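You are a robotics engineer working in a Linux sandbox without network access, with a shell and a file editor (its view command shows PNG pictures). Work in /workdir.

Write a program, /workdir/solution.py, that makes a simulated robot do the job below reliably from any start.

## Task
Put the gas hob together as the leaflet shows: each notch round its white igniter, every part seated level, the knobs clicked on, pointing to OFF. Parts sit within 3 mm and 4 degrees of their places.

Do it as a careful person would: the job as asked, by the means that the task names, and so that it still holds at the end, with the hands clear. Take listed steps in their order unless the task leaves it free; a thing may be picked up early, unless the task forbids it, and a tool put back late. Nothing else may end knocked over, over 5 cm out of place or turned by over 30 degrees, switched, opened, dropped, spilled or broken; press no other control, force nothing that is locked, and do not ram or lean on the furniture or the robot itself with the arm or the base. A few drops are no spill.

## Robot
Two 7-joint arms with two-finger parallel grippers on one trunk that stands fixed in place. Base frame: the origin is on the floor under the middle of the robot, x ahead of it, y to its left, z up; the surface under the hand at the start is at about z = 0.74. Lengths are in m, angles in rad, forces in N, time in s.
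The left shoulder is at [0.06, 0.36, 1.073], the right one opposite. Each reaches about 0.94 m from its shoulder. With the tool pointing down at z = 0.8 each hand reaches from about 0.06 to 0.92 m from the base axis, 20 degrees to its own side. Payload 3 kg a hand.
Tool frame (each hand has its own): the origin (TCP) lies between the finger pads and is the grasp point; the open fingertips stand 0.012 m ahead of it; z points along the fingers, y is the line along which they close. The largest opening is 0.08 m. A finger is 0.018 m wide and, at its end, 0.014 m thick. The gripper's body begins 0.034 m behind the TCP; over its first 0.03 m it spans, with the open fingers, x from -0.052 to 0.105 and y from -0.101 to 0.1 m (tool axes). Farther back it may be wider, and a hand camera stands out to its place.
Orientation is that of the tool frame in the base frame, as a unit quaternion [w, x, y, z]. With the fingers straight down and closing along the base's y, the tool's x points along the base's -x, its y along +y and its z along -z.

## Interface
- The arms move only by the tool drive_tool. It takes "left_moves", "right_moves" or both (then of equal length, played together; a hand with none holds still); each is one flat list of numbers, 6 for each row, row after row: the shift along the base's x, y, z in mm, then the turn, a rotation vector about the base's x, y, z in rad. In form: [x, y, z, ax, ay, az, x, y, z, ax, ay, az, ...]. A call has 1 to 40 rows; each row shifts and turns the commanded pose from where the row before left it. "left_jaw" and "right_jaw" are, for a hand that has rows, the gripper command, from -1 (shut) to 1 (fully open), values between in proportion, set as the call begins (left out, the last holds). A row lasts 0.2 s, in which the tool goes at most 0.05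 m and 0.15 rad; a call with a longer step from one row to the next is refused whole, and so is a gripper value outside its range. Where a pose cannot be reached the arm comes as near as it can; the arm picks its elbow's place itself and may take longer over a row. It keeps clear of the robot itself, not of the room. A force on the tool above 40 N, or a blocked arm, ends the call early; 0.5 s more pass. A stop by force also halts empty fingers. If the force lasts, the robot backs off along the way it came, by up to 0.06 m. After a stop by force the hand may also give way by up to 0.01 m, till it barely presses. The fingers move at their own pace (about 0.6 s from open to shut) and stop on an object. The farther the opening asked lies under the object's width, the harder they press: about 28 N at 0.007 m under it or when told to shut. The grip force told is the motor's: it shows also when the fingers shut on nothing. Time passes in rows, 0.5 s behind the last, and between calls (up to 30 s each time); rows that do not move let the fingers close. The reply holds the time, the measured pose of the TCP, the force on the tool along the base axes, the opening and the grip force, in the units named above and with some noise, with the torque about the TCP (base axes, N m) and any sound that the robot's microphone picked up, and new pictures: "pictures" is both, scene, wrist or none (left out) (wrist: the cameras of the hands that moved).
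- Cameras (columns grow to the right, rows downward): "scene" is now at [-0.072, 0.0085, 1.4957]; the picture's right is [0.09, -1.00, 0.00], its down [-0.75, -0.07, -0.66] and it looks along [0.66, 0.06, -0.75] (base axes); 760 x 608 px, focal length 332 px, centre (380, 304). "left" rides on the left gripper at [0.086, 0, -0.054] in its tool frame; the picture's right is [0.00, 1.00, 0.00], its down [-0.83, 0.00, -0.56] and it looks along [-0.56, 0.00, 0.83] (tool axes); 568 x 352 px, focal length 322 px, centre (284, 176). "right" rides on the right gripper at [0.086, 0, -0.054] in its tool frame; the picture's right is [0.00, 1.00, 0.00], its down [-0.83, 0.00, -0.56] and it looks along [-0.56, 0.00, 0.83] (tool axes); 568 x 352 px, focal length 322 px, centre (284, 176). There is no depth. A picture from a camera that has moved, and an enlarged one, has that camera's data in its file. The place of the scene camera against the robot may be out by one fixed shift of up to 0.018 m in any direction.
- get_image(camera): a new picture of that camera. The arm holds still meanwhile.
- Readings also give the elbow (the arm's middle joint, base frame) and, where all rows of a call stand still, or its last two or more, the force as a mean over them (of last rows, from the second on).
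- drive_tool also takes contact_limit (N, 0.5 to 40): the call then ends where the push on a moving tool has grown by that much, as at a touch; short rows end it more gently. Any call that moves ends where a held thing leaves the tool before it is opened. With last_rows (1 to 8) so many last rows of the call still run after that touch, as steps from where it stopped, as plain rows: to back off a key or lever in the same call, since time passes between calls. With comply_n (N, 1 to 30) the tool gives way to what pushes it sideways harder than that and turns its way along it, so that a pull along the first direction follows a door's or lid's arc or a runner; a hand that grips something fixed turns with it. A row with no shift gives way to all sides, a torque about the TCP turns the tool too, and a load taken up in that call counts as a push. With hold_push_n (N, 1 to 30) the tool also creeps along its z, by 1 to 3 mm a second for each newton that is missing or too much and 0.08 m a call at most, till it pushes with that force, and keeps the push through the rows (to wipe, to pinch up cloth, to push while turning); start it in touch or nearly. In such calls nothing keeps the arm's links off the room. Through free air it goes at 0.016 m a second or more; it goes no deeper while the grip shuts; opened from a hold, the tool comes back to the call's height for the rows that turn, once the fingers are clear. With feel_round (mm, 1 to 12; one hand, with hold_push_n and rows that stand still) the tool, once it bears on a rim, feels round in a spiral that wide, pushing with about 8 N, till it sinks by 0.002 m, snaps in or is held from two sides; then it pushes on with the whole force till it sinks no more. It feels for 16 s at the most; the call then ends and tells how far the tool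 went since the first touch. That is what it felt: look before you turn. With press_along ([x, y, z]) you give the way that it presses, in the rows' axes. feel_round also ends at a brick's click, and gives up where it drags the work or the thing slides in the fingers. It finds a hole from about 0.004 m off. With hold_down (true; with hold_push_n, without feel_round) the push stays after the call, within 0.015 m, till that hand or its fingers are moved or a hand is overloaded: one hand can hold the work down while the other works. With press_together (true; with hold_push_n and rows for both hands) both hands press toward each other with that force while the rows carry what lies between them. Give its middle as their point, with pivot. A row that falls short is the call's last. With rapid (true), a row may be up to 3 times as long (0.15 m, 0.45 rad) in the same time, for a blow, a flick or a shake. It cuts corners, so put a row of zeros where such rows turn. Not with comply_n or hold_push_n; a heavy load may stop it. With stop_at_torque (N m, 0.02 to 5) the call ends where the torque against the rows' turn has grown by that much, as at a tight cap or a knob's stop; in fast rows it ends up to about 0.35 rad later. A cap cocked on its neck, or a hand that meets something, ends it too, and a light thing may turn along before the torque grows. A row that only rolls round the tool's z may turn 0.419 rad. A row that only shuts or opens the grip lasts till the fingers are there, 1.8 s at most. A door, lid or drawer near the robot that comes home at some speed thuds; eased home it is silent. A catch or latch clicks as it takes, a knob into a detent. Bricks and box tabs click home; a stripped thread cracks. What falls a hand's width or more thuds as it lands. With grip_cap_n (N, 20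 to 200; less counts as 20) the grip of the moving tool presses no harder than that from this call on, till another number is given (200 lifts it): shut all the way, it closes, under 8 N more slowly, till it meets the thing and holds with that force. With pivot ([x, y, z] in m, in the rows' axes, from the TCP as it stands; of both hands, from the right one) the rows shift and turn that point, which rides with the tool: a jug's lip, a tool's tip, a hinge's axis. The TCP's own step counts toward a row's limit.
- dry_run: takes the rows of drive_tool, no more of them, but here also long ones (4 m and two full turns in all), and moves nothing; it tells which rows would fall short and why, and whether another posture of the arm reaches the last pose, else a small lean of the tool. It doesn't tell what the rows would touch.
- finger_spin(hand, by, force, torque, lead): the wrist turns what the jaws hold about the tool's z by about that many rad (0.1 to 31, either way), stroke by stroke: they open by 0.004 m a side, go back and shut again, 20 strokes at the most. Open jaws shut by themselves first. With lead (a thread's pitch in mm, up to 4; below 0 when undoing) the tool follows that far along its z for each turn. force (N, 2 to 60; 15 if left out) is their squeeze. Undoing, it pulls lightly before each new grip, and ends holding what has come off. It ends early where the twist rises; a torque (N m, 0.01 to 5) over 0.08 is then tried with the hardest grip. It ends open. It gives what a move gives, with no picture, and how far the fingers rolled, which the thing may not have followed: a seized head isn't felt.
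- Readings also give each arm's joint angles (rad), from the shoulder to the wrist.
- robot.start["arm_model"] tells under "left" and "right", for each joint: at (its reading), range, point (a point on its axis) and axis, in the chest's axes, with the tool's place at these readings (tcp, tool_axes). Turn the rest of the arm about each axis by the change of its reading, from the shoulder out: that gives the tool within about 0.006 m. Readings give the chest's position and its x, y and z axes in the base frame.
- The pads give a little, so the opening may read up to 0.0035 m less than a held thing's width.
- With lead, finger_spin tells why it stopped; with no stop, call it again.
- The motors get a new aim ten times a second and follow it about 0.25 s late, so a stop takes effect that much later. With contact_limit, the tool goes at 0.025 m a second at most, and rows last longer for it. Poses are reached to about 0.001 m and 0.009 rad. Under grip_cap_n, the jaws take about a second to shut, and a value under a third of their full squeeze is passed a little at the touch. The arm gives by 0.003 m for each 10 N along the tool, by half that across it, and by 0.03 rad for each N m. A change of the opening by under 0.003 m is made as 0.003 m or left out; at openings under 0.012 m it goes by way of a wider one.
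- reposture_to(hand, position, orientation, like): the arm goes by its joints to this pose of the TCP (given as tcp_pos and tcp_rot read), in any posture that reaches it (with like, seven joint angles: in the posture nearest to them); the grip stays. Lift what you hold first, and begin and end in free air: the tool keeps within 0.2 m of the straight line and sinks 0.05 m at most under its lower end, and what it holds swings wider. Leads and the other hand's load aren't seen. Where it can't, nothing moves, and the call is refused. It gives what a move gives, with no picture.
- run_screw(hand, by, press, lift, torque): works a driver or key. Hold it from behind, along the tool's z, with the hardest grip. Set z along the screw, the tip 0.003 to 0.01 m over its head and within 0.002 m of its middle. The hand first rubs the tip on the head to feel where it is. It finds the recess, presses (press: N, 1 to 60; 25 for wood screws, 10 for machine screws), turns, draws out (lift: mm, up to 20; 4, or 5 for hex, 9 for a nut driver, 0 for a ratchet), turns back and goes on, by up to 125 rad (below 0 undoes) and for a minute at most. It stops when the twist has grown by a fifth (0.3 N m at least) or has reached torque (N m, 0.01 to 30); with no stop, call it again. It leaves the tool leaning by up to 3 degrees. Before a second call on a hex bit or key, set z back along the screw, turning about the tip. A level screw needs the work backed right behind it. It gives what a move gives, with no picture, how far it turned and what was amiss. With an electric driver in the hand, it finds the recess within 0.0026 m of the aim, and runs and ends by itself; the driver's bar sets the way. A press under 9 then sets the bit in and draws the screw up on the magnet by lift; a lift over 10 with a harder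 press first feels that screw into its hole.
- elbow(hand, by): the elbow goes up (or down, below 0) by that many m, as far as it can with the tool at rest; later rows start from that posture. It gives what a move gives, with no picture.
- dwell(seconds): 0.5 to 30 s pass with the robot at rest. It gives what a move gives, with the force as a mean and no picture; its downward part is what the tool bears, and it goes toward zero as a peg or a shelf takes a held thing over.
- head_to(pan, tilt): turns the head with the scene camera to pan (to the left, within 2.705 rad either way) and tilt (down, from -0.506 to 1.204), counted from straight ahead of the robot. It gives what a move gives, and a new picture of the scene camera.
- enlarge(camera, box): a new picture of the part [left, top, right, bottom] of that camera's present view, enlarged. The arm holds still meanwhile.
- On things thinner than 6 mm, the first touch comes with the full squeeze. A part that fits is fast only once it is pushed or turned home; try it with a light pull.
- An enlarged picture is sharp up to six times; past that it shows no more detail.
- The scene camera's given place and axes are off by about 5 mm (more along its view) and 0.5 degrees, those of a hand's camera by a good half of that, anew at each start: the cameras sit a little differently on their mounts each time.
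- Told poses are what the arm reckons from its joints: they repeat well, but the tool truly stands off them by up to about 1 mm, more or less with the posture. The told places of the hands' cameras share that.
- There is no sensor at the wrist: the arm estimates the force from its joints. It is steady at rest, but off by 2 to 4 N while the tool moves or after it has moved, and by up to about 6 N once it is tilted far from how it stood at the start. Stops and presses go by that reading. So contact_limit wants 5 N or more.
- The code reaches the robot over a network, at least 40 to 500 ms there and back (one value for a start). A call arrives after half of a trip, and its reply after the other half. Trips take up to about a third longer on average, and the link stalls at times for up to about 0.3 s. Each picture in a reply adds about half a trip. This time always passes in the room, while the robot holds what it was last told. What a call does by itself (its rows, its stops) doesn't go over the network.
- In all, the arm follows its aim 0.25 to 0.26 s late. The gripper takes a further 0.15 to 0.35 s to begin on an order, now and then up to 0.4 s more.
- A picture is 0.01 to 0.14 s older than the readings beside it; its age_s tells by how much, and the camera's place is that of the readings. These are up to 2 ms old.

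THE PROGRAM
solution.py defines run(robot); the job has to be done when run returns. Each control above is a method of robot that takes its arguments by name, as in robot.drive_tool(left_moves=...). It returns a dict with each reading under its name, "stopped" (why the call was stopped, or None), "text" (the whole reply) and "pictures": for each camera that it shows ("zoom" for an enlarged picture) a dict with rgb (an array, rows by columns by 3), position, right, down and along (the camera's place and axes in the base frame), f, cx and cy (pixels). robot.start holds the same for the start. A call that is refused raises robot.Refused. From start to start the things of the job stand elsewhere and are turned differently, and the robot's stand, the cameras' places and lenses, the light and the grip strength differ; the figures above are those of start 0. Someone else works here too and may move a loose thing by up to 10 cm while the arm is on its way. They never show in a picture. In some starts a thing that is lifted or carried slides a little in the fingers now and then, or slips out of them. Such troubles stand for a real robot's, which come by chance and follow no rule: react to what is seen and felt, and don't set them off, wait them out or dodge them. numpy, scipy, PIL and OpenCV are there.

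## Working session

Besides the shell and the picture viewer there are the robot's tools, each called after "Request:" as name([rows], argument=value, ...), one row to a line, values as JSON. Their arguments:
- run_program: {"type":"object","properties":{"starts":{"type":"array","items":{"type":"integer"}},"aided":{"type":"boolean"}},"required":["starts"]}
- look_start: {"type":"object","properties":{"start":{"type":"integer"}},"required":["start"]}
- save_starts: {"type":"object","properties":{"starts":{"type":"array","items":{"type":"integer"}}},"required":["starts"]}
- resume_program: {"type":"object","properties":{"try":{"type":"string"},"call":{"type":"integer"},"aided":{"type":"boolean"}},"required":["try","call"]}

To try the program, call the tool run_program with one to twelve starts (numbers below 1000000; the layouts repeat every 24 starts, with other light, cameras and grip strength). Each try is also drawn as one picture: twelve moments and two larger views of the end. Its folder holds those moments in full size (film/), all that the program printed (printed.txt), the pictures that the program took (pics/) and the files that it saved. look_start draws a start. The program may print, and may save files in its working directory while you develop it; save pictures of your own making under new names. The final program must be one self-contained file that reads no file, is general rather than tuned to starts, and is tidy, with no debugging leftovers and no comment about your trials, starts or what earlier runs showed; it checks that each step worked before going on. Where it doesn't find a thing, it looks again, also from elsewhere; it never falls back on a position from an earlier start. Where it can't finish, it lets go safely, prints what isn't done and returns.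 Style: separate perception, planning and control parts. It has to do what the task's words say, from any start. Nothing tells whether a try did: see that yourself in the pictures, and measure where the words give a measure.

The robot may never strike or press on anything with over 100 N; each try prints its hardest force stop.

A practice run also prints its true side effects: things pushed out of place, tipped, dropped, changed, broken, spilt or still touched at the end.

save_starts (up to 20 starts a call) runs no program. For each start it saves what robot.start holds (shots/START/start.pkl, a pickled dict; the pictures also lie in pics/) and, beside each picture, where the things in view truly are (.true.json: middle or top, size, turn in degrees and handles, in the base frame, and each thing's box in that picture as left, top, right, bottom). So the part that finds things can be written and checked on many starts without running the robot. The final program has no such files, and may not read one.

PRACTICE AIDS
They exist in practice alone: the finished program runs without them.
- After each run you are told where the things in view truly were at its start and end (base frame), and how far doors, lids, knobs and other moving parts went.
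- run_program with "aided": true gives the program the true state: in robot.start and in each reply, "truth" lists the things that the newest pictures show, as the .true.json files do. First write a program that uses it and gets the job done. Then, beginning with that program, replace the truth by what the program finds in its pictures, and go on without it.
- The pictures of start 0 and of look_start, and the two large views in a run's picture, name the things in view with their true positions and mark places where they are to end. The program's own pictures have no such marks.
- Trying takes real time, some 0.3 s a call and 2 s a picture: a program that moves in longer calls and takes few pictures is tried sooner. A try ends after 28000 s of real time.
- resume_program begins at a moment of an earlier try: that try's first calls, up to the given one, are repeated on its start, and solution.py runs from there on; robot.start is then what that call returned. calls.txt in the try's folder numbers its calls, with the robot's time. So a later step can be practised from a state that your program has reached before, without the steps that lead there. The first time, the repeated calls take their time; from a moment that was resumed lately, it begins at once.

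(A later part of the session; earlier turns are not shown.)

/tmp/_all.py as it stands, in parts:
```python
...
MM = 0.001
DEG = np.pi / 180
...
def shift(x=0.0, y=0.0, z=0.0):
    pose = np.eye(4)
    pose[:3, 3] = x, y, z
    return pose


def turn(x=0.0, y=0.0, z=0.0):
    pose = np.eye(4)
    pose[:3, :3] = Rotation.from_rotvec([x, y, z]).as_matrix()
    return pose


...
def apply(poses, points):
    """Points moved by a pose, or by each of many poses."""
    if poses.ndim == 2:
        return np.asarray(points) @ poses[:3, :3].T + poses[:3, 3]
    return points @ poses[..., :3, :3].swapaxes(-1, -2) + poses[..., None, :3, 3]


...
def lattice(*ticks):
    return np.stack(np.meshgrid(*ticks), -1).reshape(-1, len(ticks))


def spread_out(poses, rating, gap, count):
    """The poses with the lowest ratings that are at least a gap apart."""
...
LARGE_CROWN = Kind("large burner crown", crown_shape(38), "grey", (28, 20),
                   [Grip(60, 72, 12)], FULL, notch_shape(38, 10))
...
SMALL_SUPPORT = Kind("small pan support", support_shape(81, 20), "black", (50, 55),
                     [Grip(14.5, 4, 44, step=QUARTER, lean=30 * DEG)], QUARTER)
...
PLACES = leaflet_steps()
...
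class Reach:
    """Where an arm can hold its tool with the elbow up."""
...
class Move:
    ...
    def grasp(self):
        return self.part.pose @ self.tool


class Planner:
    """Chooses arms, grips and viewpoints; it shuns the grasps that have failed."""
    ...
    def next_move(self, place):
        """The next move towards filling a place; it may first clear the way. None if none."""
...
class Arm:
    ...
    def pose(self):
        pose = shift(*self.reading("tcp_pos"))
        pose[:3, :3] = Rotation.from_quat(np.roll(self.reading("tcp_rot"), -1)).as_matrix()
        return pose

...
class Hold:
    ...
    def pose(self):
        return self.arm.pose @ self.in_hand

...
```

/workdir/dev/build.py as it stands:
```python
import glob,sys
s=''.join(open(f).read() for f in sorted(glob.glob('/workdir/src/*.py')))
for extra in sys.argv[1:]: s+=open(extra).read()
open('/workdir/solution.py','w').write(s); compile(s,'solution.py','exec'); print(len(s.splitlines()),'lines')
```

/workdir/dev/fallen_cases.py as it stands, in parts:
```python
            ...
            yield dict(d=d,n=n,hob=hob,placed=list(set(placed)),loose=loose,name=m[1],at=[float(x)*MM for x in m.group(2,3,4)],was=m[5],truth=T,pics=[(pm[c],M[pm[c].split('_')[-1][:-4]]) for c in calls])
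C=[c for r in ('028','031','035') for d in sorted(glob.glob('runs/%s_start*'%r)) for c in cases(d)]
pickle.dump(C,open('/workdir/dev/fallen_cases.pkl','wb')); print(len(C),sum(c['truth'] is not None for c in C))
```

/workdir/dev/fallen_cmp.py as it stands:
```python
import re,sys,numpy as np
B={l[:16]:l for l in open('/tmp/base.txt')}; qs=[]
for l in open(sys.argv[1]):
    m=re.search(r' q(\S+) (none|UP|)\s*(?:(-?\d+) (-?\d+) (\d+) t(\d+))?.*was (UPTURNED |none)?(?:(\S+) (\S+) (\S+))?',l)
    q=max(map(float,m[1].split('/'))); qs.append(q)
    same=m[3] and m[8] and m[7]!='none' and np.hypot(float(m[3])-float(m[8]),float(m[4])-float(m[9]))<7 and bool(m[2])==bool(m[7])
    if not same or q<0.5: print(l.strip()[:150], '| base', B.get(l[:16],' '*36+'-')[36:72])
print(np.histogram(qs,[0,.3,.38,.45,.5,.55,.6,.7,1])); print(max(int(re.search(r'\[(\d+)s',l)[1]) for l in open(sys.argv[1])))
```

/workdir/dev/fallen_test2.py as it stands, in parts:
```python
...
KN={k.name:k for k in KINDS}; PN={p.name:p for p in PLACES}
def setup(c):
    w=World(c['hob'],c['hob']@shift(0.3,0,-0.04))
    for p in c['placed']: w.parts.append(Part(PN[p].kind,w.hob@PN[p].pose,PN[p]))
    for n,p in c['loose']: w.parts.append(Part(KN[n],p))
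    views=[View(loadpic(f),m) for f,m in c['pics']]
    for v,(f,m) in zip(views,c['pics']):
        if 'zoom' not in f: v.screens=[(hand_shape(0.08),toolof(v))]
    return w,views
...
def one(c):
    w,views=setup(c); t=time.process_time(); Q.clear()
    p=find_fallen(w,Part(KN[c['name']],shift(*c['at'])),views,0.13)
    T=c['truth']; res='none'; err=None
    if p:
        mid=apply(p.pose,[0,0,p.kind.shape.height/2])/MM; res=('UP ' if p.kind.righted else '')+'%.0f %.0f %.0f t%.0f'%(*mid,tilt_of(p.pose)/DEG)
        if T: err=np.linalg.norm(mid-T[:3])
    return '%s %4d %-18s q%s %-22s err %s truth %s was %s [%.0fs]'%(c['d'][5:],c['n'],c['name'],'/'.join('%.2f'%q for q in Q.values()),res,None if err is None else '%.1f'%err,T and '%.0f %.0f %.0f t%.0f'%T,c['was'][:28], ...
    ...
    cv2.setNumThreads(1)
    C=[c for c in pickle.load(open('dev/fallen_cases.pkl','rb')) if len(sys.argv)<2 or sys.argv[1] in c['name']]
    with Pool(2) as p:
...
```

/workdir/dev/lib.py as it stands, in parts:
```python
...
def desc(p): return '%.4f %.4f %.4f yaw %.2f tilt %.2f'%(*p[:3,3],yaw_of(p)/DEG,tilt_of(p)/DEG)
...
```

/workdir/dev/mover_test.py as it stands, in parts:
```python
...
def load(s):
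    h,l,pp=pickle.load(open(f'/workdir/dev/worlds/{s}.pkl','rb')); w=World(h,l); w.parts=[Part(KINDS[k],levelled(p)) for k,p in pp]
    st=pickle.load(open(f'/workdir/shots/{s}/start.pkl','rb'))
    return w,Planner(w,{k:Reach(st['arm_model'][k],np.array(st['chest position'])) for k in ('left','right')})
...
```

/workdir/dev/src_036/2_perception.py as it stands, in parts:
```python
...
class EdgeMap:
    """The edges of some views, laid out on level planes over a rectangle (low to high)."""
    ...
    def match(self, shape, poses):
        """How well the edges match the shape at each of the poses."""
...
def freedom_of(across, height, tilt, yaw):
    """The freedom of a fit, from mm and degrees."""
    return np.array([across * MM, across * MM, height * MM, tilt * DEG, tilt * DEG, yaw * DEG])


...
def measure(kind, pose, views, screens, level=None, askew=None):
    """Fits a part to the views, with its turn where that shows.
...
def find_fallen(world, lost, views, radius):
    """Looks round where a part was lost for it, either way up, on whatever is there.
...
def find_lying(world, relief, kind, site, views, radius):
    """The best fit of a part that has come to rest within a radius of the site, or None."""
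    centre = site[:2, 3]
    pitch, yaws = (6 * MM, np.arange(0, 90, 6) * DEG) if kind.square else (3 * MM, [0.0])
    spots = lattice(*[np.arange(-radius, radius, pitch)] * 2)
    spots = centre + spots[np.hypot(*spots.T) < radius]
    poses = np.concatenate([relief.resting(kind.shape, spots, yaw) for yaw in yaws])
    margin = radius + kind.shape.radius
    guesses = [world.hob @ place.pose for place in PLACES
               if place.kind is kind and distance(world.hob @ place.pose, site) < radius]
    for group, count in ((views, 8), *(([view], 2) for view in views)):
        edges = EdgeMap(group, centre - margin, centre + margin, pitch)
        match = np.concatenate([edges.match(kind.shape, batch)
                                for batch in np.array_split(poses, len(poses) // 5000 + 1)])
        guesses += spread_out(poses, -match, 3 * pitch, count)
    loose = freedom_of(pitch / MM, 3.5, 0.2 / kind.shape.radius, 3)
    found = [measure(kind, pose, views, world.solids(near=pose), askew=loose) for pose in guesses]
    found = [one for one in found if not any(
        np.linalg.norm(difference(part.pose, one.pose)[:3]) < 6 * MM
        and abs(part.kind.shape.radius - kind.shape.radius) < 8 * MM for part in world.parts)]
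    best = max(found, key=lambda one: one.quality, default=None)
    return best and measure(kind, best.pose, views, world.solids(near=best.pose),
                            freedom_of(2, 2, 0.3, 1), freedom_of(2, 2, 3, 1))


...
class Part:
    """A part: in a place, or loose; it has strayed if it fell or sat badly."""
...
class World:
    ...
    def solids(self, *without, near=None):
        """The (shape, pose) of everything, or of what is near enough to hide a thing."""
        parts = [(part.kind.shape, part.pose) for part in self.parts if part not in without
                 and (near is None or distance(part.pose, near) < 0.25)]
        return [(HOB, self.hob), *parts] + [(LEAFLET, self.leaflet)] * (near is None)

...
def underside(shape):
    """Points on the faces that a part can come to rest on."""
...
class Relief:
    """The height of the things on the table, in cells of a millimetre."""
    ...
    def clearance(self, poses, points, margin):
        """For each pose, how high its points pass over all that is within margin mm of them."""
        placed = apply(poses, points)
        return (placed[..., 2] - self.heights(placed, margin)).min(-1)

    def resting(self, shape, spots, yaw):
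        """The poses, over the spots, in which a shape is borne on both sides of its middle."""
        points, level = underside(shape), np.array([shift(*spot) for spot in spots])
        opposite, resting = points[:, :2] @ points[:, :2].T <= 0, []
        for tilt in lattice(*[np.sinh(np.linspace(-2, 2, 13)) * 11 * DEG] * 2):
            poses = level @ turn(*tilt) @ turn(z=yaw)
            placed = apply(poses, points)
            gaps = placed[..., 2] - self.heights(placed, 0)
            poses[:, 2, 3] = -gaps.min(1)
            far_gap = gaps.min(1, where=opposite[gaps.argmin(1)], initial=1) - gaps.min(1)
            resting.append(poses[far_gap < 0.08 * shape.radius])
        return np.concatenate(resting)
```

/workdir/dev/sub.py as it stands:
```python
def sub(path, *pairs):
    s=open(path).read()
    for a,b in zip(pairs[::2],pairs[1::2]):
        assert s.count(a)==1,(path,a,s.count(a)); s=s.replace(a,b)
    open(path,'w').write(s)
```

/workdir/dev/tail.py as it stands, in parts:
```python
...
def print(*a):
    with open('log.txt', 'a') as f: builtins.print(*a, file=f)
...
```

View /tmp/a.png

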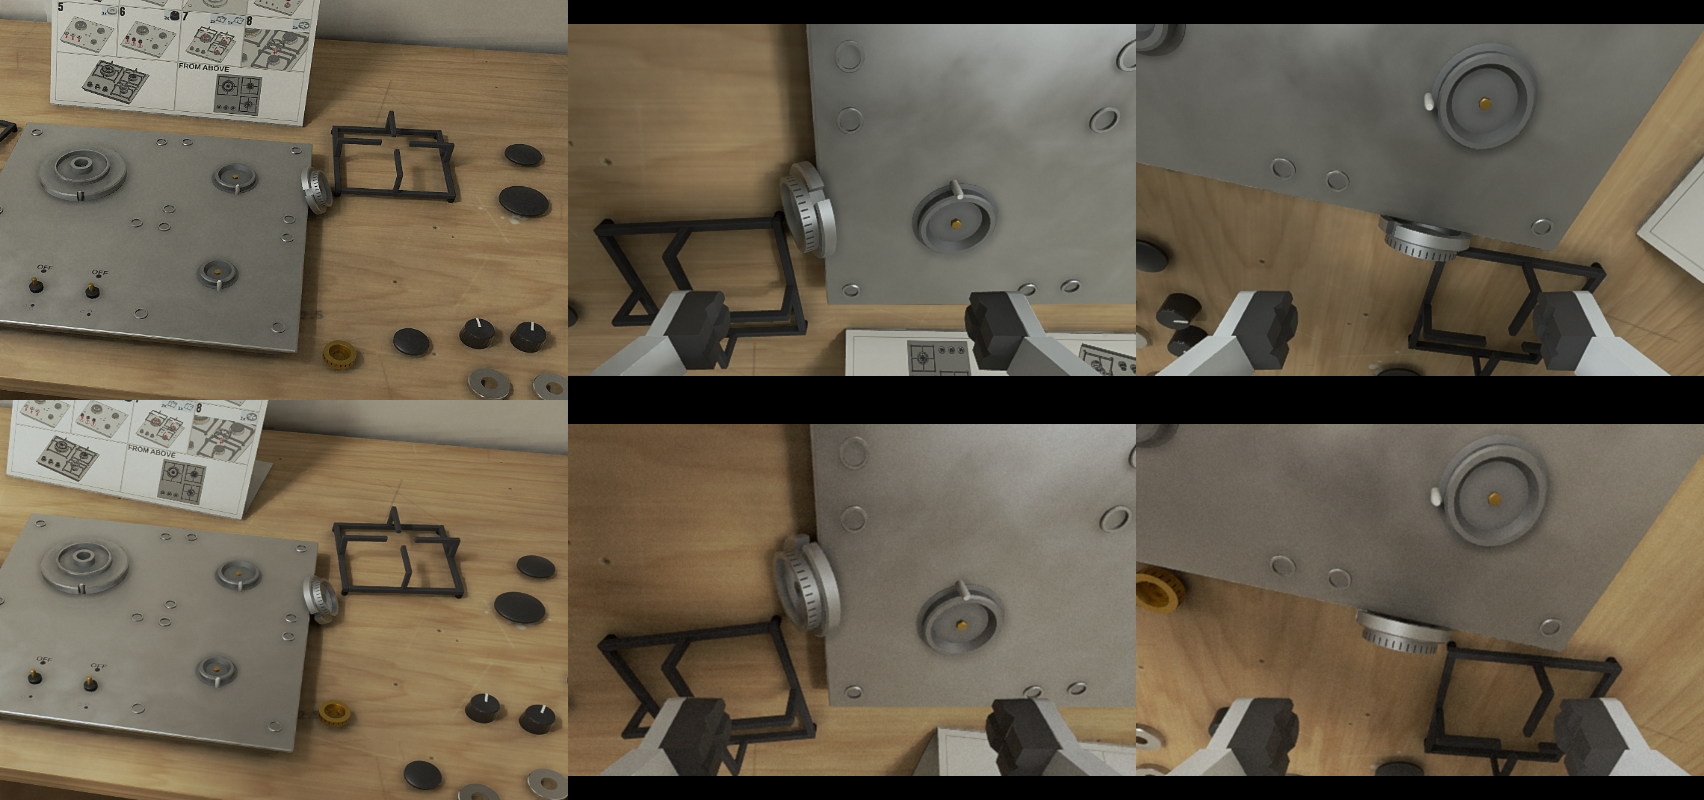

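```bash
cd /workdir && export OMP_NUM_THREADS=1 OPENBLAS_NUM_THREADS=1; sed -i "s/('028','031','035')/('028','031','035','036')/" dev/fallen_cases.py && python3 dev/fallen_cases.py && cat > /tmp/t.py <<'EOF'
import sys; sys.argv=['x']
exec(open('/workdir/dev/fallen_test2.py').read().split("if __name__")[0])
C=[c for c in pickle.load(open('dev/fallen_cases.pkl','rb')) if c['d'][-11:] in('036_start52','036_start56') and 'crown' in c['name']]
for c,mid,sup in zip(C,((.718,-.032,.779),(.697,-.034,.777)),((.834,-.139,3),(.844,-.136,8))):
    w,views=setup(c); w.parts.append(Part(SMALL_SUPPORT,shift(*sup[:2],.74)@turn(z=sup[2]*DEG))); kind=LARGE_CROWN; rel=Relief(w); site=shift(*c['at']); centre=site[:2,3]; radius=.13; pitch=3*MM
    best=None
    for ax in (0,-15,15):
        R=turn(z=ax*DEG)@turn(x=60*DEG)@turn(z=-ax*DEG); p=shift(*mid)@R@shift(z=-.01)
        f=measure(kind,p,views,w.solids(near=p),askew=freedom_of(3,3.5,5,3)); print(ax,'%.2f'%f.quality,desc(f.pose),f.pose[:3,2],f.turn_seen, rel.clearance(f.pose,underside(kind.shape),0))
        if best is None or f.quality>best.quality: best=f
    t=time.time(); p=find_fallen(w,Part(kind,site),views,.13); print('found',p and (p.kind.name,desc(p.pose)),list(Q.values()),time.time()-t)
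    spots = lattice(*[np.arange(-radius, radius, pitch)] * 2); spots = centre + spots[np.hypot(*spots.T) < radius]
    poses=rel.resting(kind.shape,spots,0.0); print(len(poses))
    margin=radius+kind.shape.radius
    for vs in (views,views[:1],views[1:2],views[2:]):
        edges=EdgeMap(vs,centre-margin,centre+margin,pitch)
        m=np.concatenate([edges.match(kind.shape,b) for b in np.array_split(poses,len(poses)//5000+1)])
        near=(np.linalg.norm(poses[:,:3,3]-best.pose[:3,3],axis=1)<0.008)&(poses[:,:3,2]@best.pose[:3,2]>np.cos(12*DEG))
        print('true pose match',edges.match(kind.shape,best.pose[None]),'near',near.sum(),m[near].max(initial=-1),'top',[ '%.2f'%m[(poses==g).all((1,2))][0] for g in spread_out(poses,-m,9*MM,10)])
    start=pickle.load(open('shots/%d/start.pkl'%(int(c['d'][-2:])%24),'rb'))
    pl=Planner(w,{s:Reach(start['arm_model'][s],np.array(start['chest position'])) for s in('left','right')})
    part=Part(kind,best.pose,strayed=True); w.parts.append(part); mv=pl.next_move(PLACES[1]); print('move',mv and (mv.cost,mv.side,mv.part.kind.name,mv.grasp[:3,2],mv.grasp[:3,1],mv.grasp[:3,3],mv.place and mv.place.name))
EOF
sed -i 's/np.sinh(np.linspace(-2, 2, 13)) \* 11 \* DEG/np.sinh(np.linspace(-2.3, 2.3, 17)) * 12.5 * DEG/' src/2_perception.py; python3 /tmp/t.py
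```

```text
239 152
0 0.51 0.7176 -0.0236 0.7748 yaw -40.15 tilt 63.37 [-0.0046 -0.8939  0.4482] True 0.0035323727304802377
-15 0.29 0.7175 -0.0203 0.7738 yaw -76.85 tilt 54.85 [-0.1477 -0.8042  0.5758] True -0.013180556071448302
15 0.28 0.7103 -0.0229 0.7678 yaw -63.64 tilt 67.51 [ 0.1358 -0.9139  0.3826] True -0.01281772703207118
found None [0.33582700505916396, 0.2006322990291312] 36.22801685333252
75093
true pose match [0.1569] near 28 0.19831124418382873 top ['0.30', '0.29', '0.25', '0.24', '0.24', '0.24', '0.23', '0.22', '0.21', '0.21']
true pose match [0.2239] near 28 0.27554985417682715 top ['0.46', '0.42', '0.40', '0.38', '0.35', '0.35', '0.33', '0.32', '0.32', '0.30']
true pose match [0.2428] near 28 0.36684449487261983 top ['0.41', '0.37', '0.37', '0.31', '0.31', '0.31', '0.29', '0.29', '0.29', '0.28']
true pose match [0.004] near 28 0.09822843464750565 top ['0.34', '0.31', '0.27', '0.27', '0.26', '0.26', '0.26', '0.25', '0.24', '0.24']
move (np.float64(1.4575608991190123), 'right', 'large burner crown', array([ 0.093 ,  0.7541, -0.6501]), array([0.9396, 0.1496, 0.3079]), array([ 0.7175, -0.0467,  0.7864]), 'large burner crown')
0 0.45 0.6977 -0.0258 0.7717 yaw -5.76 tilt 57.61 [-0.0009 -0.8444  0.5357] True 0.0016371467786651106
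-15 0.25 0.6984 -0.0222 0.7701 yaw -64.36 tilt 50.24 [-0.1583 -0.7523  0.6395] True -0.011775292722836062
15 0.24 0.6936 -0.0257 0.7642 yaw -12.85 tilt 60.13 [ 0.1504 -0.854   0.498 ] True -0.010832317000086689
found ('large burner crown', '0.6977 -0.0258 0.7717 yaw -4.72 tilt 57.58') [0.4522896232505374, 0.3697900419115583] 35.074912548065186
75916
true pose match [0.1695] near 60 0.2346260080772677 top ['0.31', '0.30', '0.25', '0.24', '0.24', '0.23', '0.23', '0.23', '0.21', '0.21']
true pose match [0.2179] near 60 0.25624373227841196 top ['0.50', '0.39', '0.39', '0.37', '0.31', '0.31', '0.31', '0.31', '0.30', '0.29']
true pose match [0.2372] near 60 0.30414167702214434 top ['0.41', '0.35', '0.34', '0.34', '0.32', '0.31', '0.31', '0.29', '0.29', '0.29']
true pose match [0.0533] near 60 0.2231699843498595 top ['0.35', '0.34', '0.30', '0.29', '0.29', '0.29', '0.28', '0.28', '0.27', '0.27']
move (np.float64(4.412125187726482), 'right', 'large burner crown', array([ 0.238 ,  0.6273, -0.7415]), array([0.7742, 0.3385, 0.5348]), array([ 0.6977, -0.0482,  0.7859]), 'large burner crown')
```

```bash
cd /workdir && export OMP_NUM_THREADS=1 OPENBLAS_NUM_THREADS=1; cat > /tmp/t2.py <<'EOF'
import sys; sys.argv=['x']
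exec(open('/workdir/dev/fallen_test2.py').read().split("if __name__")[0])
C=[c for c in pickle.load(open('dev/fallen_cases.pkl','rb')) if c['d'][-11:] in('036_start52','036_start56') and 'crown' in c['name']]
for c,mid,sup in zip(C,((.7176,-.0236,.7748),(.6977,-.0258,.7717)),((.834,-.139,3),(.844,-.136,8))):
    w,views=setup(c); w.parts.append(Part(SMALL_SUPPORT,shift(*sup[:2],.74)@turn(z=sup[2]*DEG))); kind=LARGE_CROWN; rel=Relief(w); site=shift(*c['at']); centre=site[:2,3]; radius=.13; pitch=3*MM
    spots = lattice(*[np.arange(-radius, radius, pitch)] * 2); spots = centre + spots[np.hypot(*spots.T) < radius]
    t=time.time(); poses=rel.resting(kind.shape,spots,0.0); print('resting',time.time()-t); margin=radius+kind.shape.radius
    for vs,cnt in ((views,8),(views[:1],3),(views[1:2],3),(views[2:],3)):
        t=time.time(); edges=EdgeMap(vs,centre-margin,centre+margin,pitch)
        m=np.concatenate([edges.match(kind.shape,b) for b in np.array_split(poses,len(poses)//5000+1)]); print('match',time.time()-t)
        for g in spread_out(poses,-m,9*MM,cnt):
            out=''; p=g
            for k in range(3):
                f=measure(kind,p,views,w.solids(near=p),askew=freedom_of(3,3.5,5,3)); p=f.pose; out+=' %.2f'%f.quality
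            print('  d %.0f'%(np.linalg.norm(g[:3,3]-mid)/MM),g[:3,2].round(2),out,'d %.0f'%(np.linalg.norm(p[:3,3]-mid)/MM))
EOF
python3 /tmp/t2.py
```

```text
resting 8.91674017906189
match 0.9349207878112793
  d 107 [-0.13  0.    0.99]  0.19 0.25 0.28 d 108
  d 105 [0.06 0.   1.  ]  0.18 0.22 0.27 d 108
  d 107 [-0.13 -0.06  0.99]  0.21 0.27 0.35 d 105
  d 96 [-0.56  0.    0.83]  0.12 0.12 0.12 d 103
  d 56 [ 0.05 -0.88  0.47]  0.22 0.21 0.20 d 59
  d 98 [0. 0. 1.]  0.17 0.25 0.28 d 112
  d 97 [-0.72 -0.06  0.69]  0.10 0.10 0.11 d 95
  d 114 [ 0.06 -0.06  1.  ]  0.16 0.23 0.28 d 106
match 0.7846024036407471
  d 108 [0. 0. 1.]  0.18 0.28 0.23 d 111
  d 94 [-0.72  0.    0.7 ]  0.12 0.14 0.13 d 100
  d 108 [0.21 0.   0.98]  0.12 0.16 0.19 d 105
match 0.7795560359954834
  d 99 [0. 0. 1.]  0.16 0.25 0.31 d 109
  d 100 [-0.13  0.    0.99]  0.15 0.19 0.25 d 105
  d 6 [ 0.05 -0.88  0.47]  0.50 0.53 0.52 d 0
match 0.7858355045318604
  d 121 [ 0.3  -0.21  0.93]  0.11 0.15 0.14 d 116
  d 110 [0. 0. 1.]  0.20 0.26 0.29 d 109
  d 82 [ 0.   -0.13  0.99]  0.09 0.10 0.10 d 91
resting 8.519805431365967
match 0.9285910129547119
  d 109 [0.06 0.   1.  ]  0.16 0.18 0.18 d 109
  d 112 [-0.13  0.    0.99]  0.21 0.24 0.32 d 112
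  d 72 [ 0.05 -0.88  0.47]  0.00 0.00 0.00 d 83
  d 109 [0.21 0.   0.98]  0.13 0.17 0.27 d 115
  d 5 [ 0.   -0.56  0.83]  0.22 0.22 0.22 d 3
  d 9 [-0.05 -0.88  0.47]  0.44 0.45 0.45 d 0
  d 101 [0. 0. 1.]  0.17 0.27 0.26 d 114
  d 81 [ 0.   -0.88  0.47]  0.00 0.22 0.21 d 73
match 0.8375515937805176
  d 109 [0.06 0.   1.  ]  0.16 0.22 0.24 d 113
  d 107 [0.21 0.06 0.98]  0.12 0.14 0.18 d 108
  d 112 [-0.06  0.    1.  ]  0.22 0.27 0.40 d 113
match 0.8127181529998779
  d 101 [0.06 0.06 1.  ]  0.16 0.20 0.29 d 115
  d 109 [0.06 0.   1.  ]  0.17 0.22 0.26 d 114
  d 5 [ 0.   -0.56  0.83]  0.22 0.22 0.22 d 3
match 0.8077290058135986
  d 126 [ 0.3  -0.3   0.91]  0.11 0.14 0.14 d 118
  d 75 [-0.11 -0.88  0.47]  0.18 0.00 0.22 d 77
  d 66 [ 0.   -0.88  0.47]  0.00 0.19 0.21 d 69
```

```bash
cd /workdir && export OMP_NUM_THREADS=1 OPENBLAS_NUM_THREADS=1; cat > /tmp/ed.py <<'EOF'
exec(open('dev/sub.py').read())
sub('src/2_perception.py','''    for group, count in ((views, 8), *(([view], 2) for view in views)):
''','''    for group, gap, count in ((views, 3, 8), *(([view], 6, 3) for view in views)):
''','''spread_out(poses, -match, 3 * pitch, count)''','''spread_out(poses, -match, gap * pitch, count)''')
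sub('dev/fallen_test2.py',"if len(sys.argv)<2 or sys.argv[1] in c['name']]","if len(sys.argv)<2 or any(a in c['name']+c['d'] for a in sys.argv[1:])]")
EOF
python3 /tmp/ed.py; python3 dev/fallen_test2.py 036_ 035_ > /tmp/new2.txt 2>&1; wc -l /tmp/new2.txt
```

```text
Still running in the background as job /tmp/bash_jobs.1000/97a434ebd4c0 (pid 10934).
```

```bash
wc -l /tmp/new2.txt; for i in $(seq 110); do [ -f /tmp/bash_jobs.1000/97a434ebd4c0/rc ] && break; sleep 5; done; wc -l /tmp/new2.txt
```

```text
109 /tmp/new2.txt
120 /tmp/new2.txt
```

```bash
cd /workdir; python3 dev/fallen_cmp.py /tmp/new2.txt | cut -c1-150
```

```text
035_start40  106 large burner crown q0.49/0.33 661 -278 750 t0        err 1.2 truth 660 -278 750 t0 was 661.1 -277.8 739.4 y-16.9 t0 [37s] | base -
035_start40  144 small burner crown q0.49/0.27 525 -14 792 t0         err 1.2 truth 524 -15 792 t0 was 525.0 -14.0 781.6 y10.9 t0.2 [29s] | base -
035_start40  401 control knob       q0.53/0.41 521 -371 751 t0        err 119.2 truth 429 -446 752 t0 was 431.5 -448.1 735.5 y-1.7 t0. [19s] | base -
035_start40  437 control knob       q0.39/0.20 500 -237 754 t0        err 510.3 truth 470 270 800 t0 was 501.1 -237.8 739.3 y34.1 t0. [19s] | base -
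035_start40  516 large pan support  q0.66 667 272 819 t17        err 8.3 truth 666 264 820 t16 was 666.1 264.5 793.1 y20.3 t16. [70s] | base -
035_start40  606 coffee pot ring    q0.33 none                   err None truth 512 84 812 t41 was none [13s] | base -
035_start42  417 control knob       q0.23/0.23 none                   err None truth None was 501.4 -181.6 740.4 y-11.3 t0 [21s] | base -
035_start42  555 small pan support  q0.48 777 151 825 t19        err 9.8 truth 767 153 826 t19 was 767.7 153.7 798.8 y3.3 t19.4 [70s] | base -
035_start43  518 small pan support  q0.54 746 56 837 t17         err 8.5 truth 738 58 838 t17 was 738.3 58.3 811.1 y15.8 t16.7 [76s] | base -
035_start44  512 coffee pot ring    q0.57 519 18 841 t0          err 0.9 truth 520 18 841 t0 was none [13s] | base -
036_start48  799 coffee pot ring    q0.56 608 28 820 t51         err 87.5 truth 529 65 814 t46 was 529.2 63.6 809.5 y-21.1 t45. [17s] | base -
036_start50   56 wok burner base    q0.48 665 -182 752 t0        err 1.0 truth 665 -183 752 t0 was 665.3 -182.3 740.5 y36.5 t0. [19s] | base -
036_start52  111 large burner crown q0.53/0.32 718 -33 779 t63        err 1.0 truth 718 -32 778 t63 was none [39s] | base -
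036_start54  650 small pan support  q0.55 810 168 829 t19        err 10.0 truth 807 178 830 t19 was 806.2 176.3 803.4 y17.7 t18. [87s] | base -
036_start56   84 large burner crown q0.45/0.38 698 -34 777 t58        err 1.0 truth 697 -34 776 t57 was none [37s] | base -
036_start60  626 small pan support  q0.55 630 7 835 t16          err 8.1 truth 637 12 836 t16 was 636.0 12.4 808.4 y62.5 t16.4 [88s] | base -
036_start62  506 small pan support  q0.60 605 11 831 t17         err 8.7 truth 614 9 832 t17 was 613.3 8.8 804.3 y74.2 t17.0 [91s] | base -
(array([ 1,  1,  1,  5, 20, 37, 43, 12]), array([0.  , 0.3 , 0.38, 0.45, 0.5 , 0.55, 0.6 , 0.7 , 1.  ]))
124
```

```bash
cd /workdir && export OMP_NUM_THREADS=1 OPENBLAS_NUM_THREADS=1; cat > /tmp/t3.py <<'EOF'
import sys; sys.argv=['x']
exec(open('/workdir/dev/fallen_test2.py').read().split("if __name__")[0])
C=[c for c in pickle.load(open('dev/fallen_cases.pkl','rb')) if c['truth'] and 25<c['truth'][3]<100 and 'support' not in c['name']]
def go(c):
    w,views=setup(c); kind=KN[c['name']]; rel=Relief(w); site=shift(*c['at']); centre=site[:2,3]; radius=.13; pitch=3*MM; T=np.array(c['truth'][:3])*MM
    spots = lattice(*[np.arange(-radius, radius, pitch)] * 2); spots = centre + spots[np.hypot(*spots.T) < radius]
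    poses=rel.resting(kind.shape,spots,0.0); margin=radius+kind.shape.radius; out='%s %d %s t%.0f\n'%(c['d'][5:],c['n'],c['name'],c['truth'][3])
    for vs in (views,*[[v] for v in views]):
        edges=EdgeMap(vs,centre-margin,centre+margin,pitch)
        m=np.concatenate([edges.match(kind.shape,b) for b in np.array_split(poses,len(poses)//5000+1)]); out+='   '
        for k,g in enumerate(spread_out(poses,-m,9*MM,14)):
            d=np.linalg.norm(apply(g,[0,0,kind.shape.height/2])-T)/MM
            if d<14 or k<3:
                f=measure(kind,g,views,w.solids(near=g),askew=freedom_of(3,3.5,0.2/kind.shape.radius,3)); e=np.linalg.norm(apply(f.pose,[0,0,kind.shape.height/2])-T)/MM
                if e<7 or f.quality>.33: out+=' %s#%d q%.2f s%.2f%s'%('TRUE' if e<7 else 'false',k,f.quality,f.share,'' if f.turn_seen else 'N')
        out+=' |'
    return out
with Pool(2) as p:
    for o in p.imap(go,C): print(o,flush=True)
EOF
python3 /tmp/t3.py
```

```text
035_start40 606 coffee pot ring t41
    false#2 q0.37 s0.93N |    |    |    |
035_start45 550 coffee pot ring t45
    TRUE#1 q0.31 s1.00 |    false#2 q0.36 s0.89N |    false#0 q0.49 s1.00N |    TRUE#0 q0.56 s1.00 |
036_start48 775 coffee pot ring t46
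    TRUE#0 q0.59 s1.00 |    false#0 q0.33 s0.95N |    |    TRUE#0 q0.59 s1.00 TRUE#11 q0.33 s1.00 |
036_start48 799 coffee pot ring t46
    TRUE#0 q0.48 s1.00 false#1 q0.53 s0.78N |    |    TRUE#12 q0.48 s1.00 |    TRUE#0 q0.47 s1.00 TRUE#5 q0.31 s1.00 |
036_start52 111 large burner crown t63
    |    TRUE#6 q0.46 s0.81 TRUE#10 q0.50 s0.81 |    TRUE#2 q0.50 s0.81 |    |
036_start54 266 black ring cap t26
    TRUE#0 q0.55 s0.88 TRUE#4 q0.38 s0.88 TRUE#6 q0.56 s0.88 TRUE#11 q0.55 s0.88 |    TRUE#2 q0.55 s0.88 TRUE#6 q0.38 s0.88 |    TRUE#1 q0.55 s0.88 TRUE#10 q0.52 s0.89 TRUE#11 q0.38 s0.88 |    TRUE#1 q0.55 s0.89 TRUE#13 q0.56 s0.88 |
036_start54 736 coffee pot ring t26
    TRUE#0 q0.58 s1.00 TRUE#1 q0.31 s1.00 |    |    TRUE#0 q0.58 s1.00 |    TRUE#0 q0.58 s1.00 TRUE#1 q0.58 s1.00 TRUE#2 q0.26 s1.00 TRUE#5 q0.17 s0.93 |
036_start54 755 coffee pot ring t33
    TRUE#2 q0.55 s1.00 |    |    |    TRUE#0 q0.55 s1.00 |
036_start56 84 large burner crown t57
    TRUE#4 q0.22 s0.90N TRUE#5 q0.44 s0.84 |    TRUE#12 q0.44 s0.84 |    TRUE#2 q0.22 s0.90N |    TRUE#11 q0.22 s0.90 |
036_start58 207 black ring cap t29
    TRUE#0 q0.60 s0.90 TRUE#3 q0.42 s0.83 TRUE#11 q0.43 s0.83 TRUE#13 q0.60 s0.90 |    TRUE#2 q0.61 s0.90 TRUE#10 q0.60 s0.90 |    TRUE#0 q0.60 s0.90 TRUE#2 q0.41 s0.83 |    TRUE#0 q0.59 s0.90 TRUE#6 q0.59 s0.90 TRUE#13 q0.56 s0.90 |
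036_start62 170 brass inner crown t39
    TRUE#2 q0.53 s0.86 |    |    TRUE#1 q0.53 s0.86 TRUE#5 q0.52 s0.86 |    |
```

```bash
cd /workdir && export OMP_NUM_THREADS=1 OPENBLAS_NUM_THREADS=1; cat > /tmp/ed.py <<'EOF'
exec(open('dev/sub.py').read())
sub('src/2_perception.py','''    def resting(self, shape, spots, yaw):
        """The poses, over the spots, in which a shape is borne on both sides of its middle."""
''','''    def resting(self, shape, spots, yaw, pitch):
        """The poses over the spots, a pitch apart, in which a shape is borne on two sides."""
''','''        for tilt in lattice(*[np.sinh(np.linspace(-2.3, 2.3, 17)) * 12.5 * DEG] * 2):
''','''        tilts = lattice(*[np.arange(-15, 16) * 1.5 * pitch / shape.radius] * 2)
        for tilt in tilts[np.hypot(*tilts.T) < min(65 * DEG, 0.085 / shape.radius)]:
''','far_gap < 0.08 * shape.radius','far_gap < 1.3 * pitch',
'relief.resting(kind.shape, spots, yaw) for','relief.resting(kind.shape, spots, yaw, pitch) for',
'''    found = [one for one in found if not any(
''','''    found = [one for one in found if (one.turn_seen or kind.tone != "mirror") and not any(
''',
'''    """The best fit of a part that has come to rest within a radius of the site, or None."""
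''','''    """The best fit of a part that has come to rest within a radius of the site, or None.

    A mirror has no colour to be told by, so its mark has to show. Known parts don't count.
    """
''')
EOF
python3 /tmp/ed.py; sed -i 's/rel.resting(kind.shape,spots,0.0)/rel.resting(kind.shape,spots,0.0,pitch)/' /tmp/t3.py; python3 /tmp/t3.py | cut -c1-200
```

```text
035_start40 606 coffee pot ring t41
    false#2 q0.36 s0.98N |    TRUE#1 q0.53 s1.00 |    |    |
035_start45 550 coffee pot ring t45
    TRUE#0 q0.34 s0.98 false#1 q0.36 s0.95N |    |    |    TRUE#0 q0.55 s1.00 |
036_start48 775 coffee pot ring t46
    TRUE#0 q0.58 s1.00 TRUE#10 q0.24 s1.00 |    TRUE#11 q0.58 s1.00 |    false#2 q0.44 s0.97N |    TRUE#0 q0.58 s1.00 TRUE#4 q0.24 s1.00 TRUE#8 q0.32 s1.00 |
036_start48 799 coffee pot ring t46
    TRUE#0 q0.48 s1.00 false#2 q0.42 s0.93N |    |    false#0 q0.42 s0.93N TRUE#10 q0.48 s1.00 |    TRUE#0 q0.46 s1.00 TRUE#12 q0.48 s1.00 |
036_start52 111 large burner crown t63
    TRUE#6 q0.50 s0.81 TRUE#10 q0.49 s0.81 |    TRUE#5 q0.44 s0.81 TRUE#6 q0.50 s0.81 |    TRUE#2 q0.48 s0.81 TRUE#4 q0.50 s0.81 |    |
036_start54 266 black ring cap t26
    TRUE#0 q0.55 s0.88 TRUE#4 q0.38 s0.87 TRUE#5 q0.40 s0.87 TRUE#12 q0.30 s0.89 |    TRUE#2 q0.55 s0.88 TRUE#13 q0.55 s0.88 |    TRUE#0 q0.55 s0.88 TRUE#3 q0.55 s0.88 TRUE#11 q0.54 s0.89 |    TRUE#0 
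036_start54 736 coffee pot ring t26
    TRUE#0 q0.59 s1.00 TRUE#7 q0.29 s1.00 TRUE#8 q0.29 s1.00 |    false#0 q0.39 s0.90N |    TRUE#1 q0.59 s1.00 |    TRUE#0 q0.59 s1.00 TRUE#1 q0.37 s1.00 false#6 q0.36 s1.00 TRUE#9 q0.37 s1.00 |
036_start54 755 coffee pot ring t33
    |    |    |    TRUE#0 q0.55 s1.00 |
036_start56 84 large burner crown t57
    TRUE#4 q0.22 s0.90N TRUE#8 q0.23 s0.90N |    TRUE#10 q0.45 s0.83 |    TRUE#1 q0.44 s0.84 |    |
036_start58 207 black ring cap t29
    TRUE#0 q0.61 s0.90 TRUE#2 q0.53 s0.90 TRUE#4 q0.61 s0.90 TRUE#8 q0.61 s0.90 TRUE#9 q0.61 s0.90 |    TRUE#0 q0.61 s0.90 TRUE#5 q0.60 s0.90 TRUE#11 q0.61 s0.90 |    TRUE#0 q0.61 s0.90 TRUE#2 q0.41 s
036_start62 170 brass inner crown t39
    TRUE#0 q0.28 s0.79 TRUE#3 q0.26 s0.88 |    TRUE#7 q0.15 s0.84 |    TRUE#0 q0.53 s0.86 TRUE#2 q0.25 s0.87 |    TRUE#0 q0.53 s0.86 |
```

```bash
cd /workdir && export OMP_NUM_THREADS=1 OPENBLAS_NUM_THREADS=1; python3 dev/fallen_test2.py 036_ 035_ > /tmp/new3.txt 2>&1; python3 dev/fallen_cmp.py /tmp/new3.txt | cut -c1-150
```

```text
Still running in the background as job /tmp/bash_jobs.1000/14c95e51afb0 (pid 11610).
```

```bash
cd /workdir; J=/tmp/bash_jobs.1000/14c95e51afb0; ls $J; wc -l /tmp/new3.txt; pgrep -af fallen_test2 | head -3; for i in $(seq 105); do [ -f $J/rc ] && break; pgrep -f fallen_test2 >/dev/null || break; sleep 5; done; wc -l /tmp/new3.txt; cat $J/rc; python3 dev/fallen_cmp.py /tmp/new3.txt | cut -c1-150
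```

```text
pid
rc
stderr
stdout
waiter
120 /tmp/new3.txt
120 /tmp/new3.txt
0
035_start40  106 large burner crown q0.49/0.34 661 -278 750 t0        err 1.2 truth 660 -278 750 t0 was 661.1 -277.8 739.4 y-16.9 t0 [40s] | base -
035_start40  144 small burner crown q0.49/0.27 525 -14 792 t0         err 1.2 truth 524 -15 792 t0 was 525.0 -14.0 781.6 y10.9 t0.2 [22s] | base -
035_start40  401 control knob       q0.53/0.39 521 -371 751 t0        err 119.2 truth 429 -446 752 t0 was 431.5 -448.1 735.5 y-1.7 t0. [12s] | base -
035_start40  437 control knob       q0.39/0.21 500 -237 754 t0        err 510.3 truth 470 270 800 t0 was 501.1 -237.8 739.3 y34.1 t0. [11s] | base -
035_start40  516 large pan support  q0.66 667 272 819 t17        err 8.3 truth 666 264 820 t16 was 666.1 264.5 793.1 y20.3 t16. [78s] | base -
035_start40  606 coffee pot ring    q0.52 516 84 812 t41         err 4.0 truth 512 84 812 t41 was none [16s] | base -
035_start42  417 control knob       q0.22/0.24 none                   err None truth None was 501.4 -181.6 740.4 y-11.3 t0 [12s] | base -
035_start42  555 small pan support  q0.48 777 151 825 t19        err 9.8 truth 767 153 826 t19 was 767.7 153.7 798.8 y3.3 t19.4 [85s] | base -
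035_start43  518 small pan support  q0.54 746 56 837 t17         err 8.5 truth 738 58 838 t17 was 738.3 58.3 811.1 y15.8 t16.7 [82s] | base -
035_start44  512 coffee pot ring    q0.57 519 18 841 t0          err 0.9 truth 520 18 841 t0 was none [17s] | base -
036_start48  799 coffee pot ring    q0.49 530 68 814 t46         err 3.0 truth 529 65 814 t46 was 529.2 63.6 809.5 y-21.1 t45. [19s] | base -
036_start50   56 wok burner base    q0.48 665 -182 752 t0        err 1.0 truth 665 -183 752 t0 was 665.3 -182.3 740.5 y36.5 t0. [33s] | base -
036_start52  111 large burner crown q0.52/0.24 718 -33 779 t63        err 1.0 truth 718 -32 778 t63 was none [35s] | base -
036_start54  650 small pan support  q0.55 810 168 829 t19        err 10.0 truth 807 178 830 t19 was 806.2 176.3 803.4 y17.7 t18. [77s] | base -
036_start56   84 large burner crown q0.45/0.39 698 -34 777 t58        err 1.0 truth 697 -34 776 t57 was none [35s] | base -
036_start60  626 small pan support  q0.55 630 7 835 t16          err 8.1 truth 637 12 836 t16 was 636.0 12.4 808.4 y62.5 t16.4 [83s] | base -
036_start62  506 small pan support  q0.60 605 11 831 t17         err 8.7 truth 614 9 832 t17 was 613.3 8.8 804.3 y74.2 t17.0 [82s] | base -
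(array([ 1,  0,  1,  6, 21, 36, 43, 12]), array([0.  , 0.3 , 0.38, 0.45, 0.5 , 0.55, 0.6 , 0.7 , 1.  ]))
117
```

```bash
cd /workdir && export OMP_NUM_THREADS=1 OPENBLAS_NUM_THREADS=1; cat > /tmp/t4.py <<'EOF'
import sys; sys.argv=['x']
exec(open('/workdir/dev/fallen_test2.py').read().split("if __name__")[0])
for c in pickle.load(open('dev/fallen_cases.pkl','rb')):
    if (c['d'][5:],c['n']) in (('035_start40',401),('035_start42',417)):
        print(c['d'],'knobs taken as known:',[(p[:2,3]/MM).round() for n,p in c['loose'] if n=='control knob'],'robot found',c['was'])
        was=np.array(c['was'].split()[:2],float)*MM
        c['loose']=[(n,p) for n,p in c['loose'] if np.linalg.norm(p[:2,3]-was)>0.015]
        if c['n']==401: c['loose'].append(('control knob',shift(.521,-.371,.74)))
        print('  ',one(c)[:150])
EOF
python3 /tmp/t4.py; grep -E 'MOVE.*knob g' runs/035_start40/log.txt | cut -c1-110
```

```text
runs/035_start40 knobs taken as known: [array([ 519., -485.]), array([ 501., -238.])] robot found 431.5 -448.1 735.5 y-1.7 t0.0
   035_start40  401 control knob       q0.49/0.39 430 -446 752 t0        err 0.9 truth 429 -446 752 t0 was 431.5 -448.1 735.5 y-1.7 t0. [14s]
runs/035_start42 knobs taken as known: [array([ 501., -182.]), array([ 567., -536.])] robot found 501.4 -181.6 740.4 y-11.3 t0.0
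   035_start42  417 control knob       q0.55/0.37 501 -182 752 t0        err None truth None was 501.4 -181.6 740.4 y-11.3 t0 [12s]
[378] t=736 MOVE right control knob g0 at 458.6 -349.7 740.2 y0.2 t0.0 cost 0.0 lean 0 head 0 -> left knob
[390] t=758 MOVE right control knob g0 at 460.4 -351.2 739.8 y-0.5 t0.0 cost 0.0 lean 0 head 30 -> left knob
[401] t=774 MOVE right control knob g0 at 431.5 -448.1 735.5 y-1.7 t0.0 cost 0.2 lean 0 head 73 -> left knob
[419] t=814 MOVE right control knob g0 at 518.6 -484.6 740.3 y47.0 t0.1 cost 0.0 lean 0 head 47 -> middle knob
[437] t=848 MOVE left control knob g0 at 501.1 -237.8 739.3 y34.1 t0.1 cost 0.0 lean 0 head 4 -> middle knob
[461] t=900 MOVE right control knob g0 at 519.6 -369.8 740.1 y-71.4 t0.0 cost 0.1 lean 0 head -56 -> right kno
```

```bash
cd /workdir && rm -rf dev/src_final && cp -r src dev/src_final && python3 dev/build.py && awk 'length>100{print FNR": "length}' solution.py; grep -n -i -E 'truth|trial|\brun [0-9]|start [0-9]|debug|TODO|open\(|INJECT' solution.py; md5sum solution.py; tail -14 solution.py
```

```text
2059 lines
f4f9280aa54d463acd4b4e3f856762c6  solution.py
                print(f"Setback with {name}: {setback}.")
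                self.recover()


def run(robot):
    job = Job(robot)
    try:
        job.assemble()
    except (Stuck, Setback) as trouble:
        print(f"Stopped: {trouble}.")
    with suppress(Setback):
        job.park()
    undone = [place.name for place in job.open_places()]
    print(f"Not in place: {', '.join(undone)}." if undone else "The hob is put together.")
```

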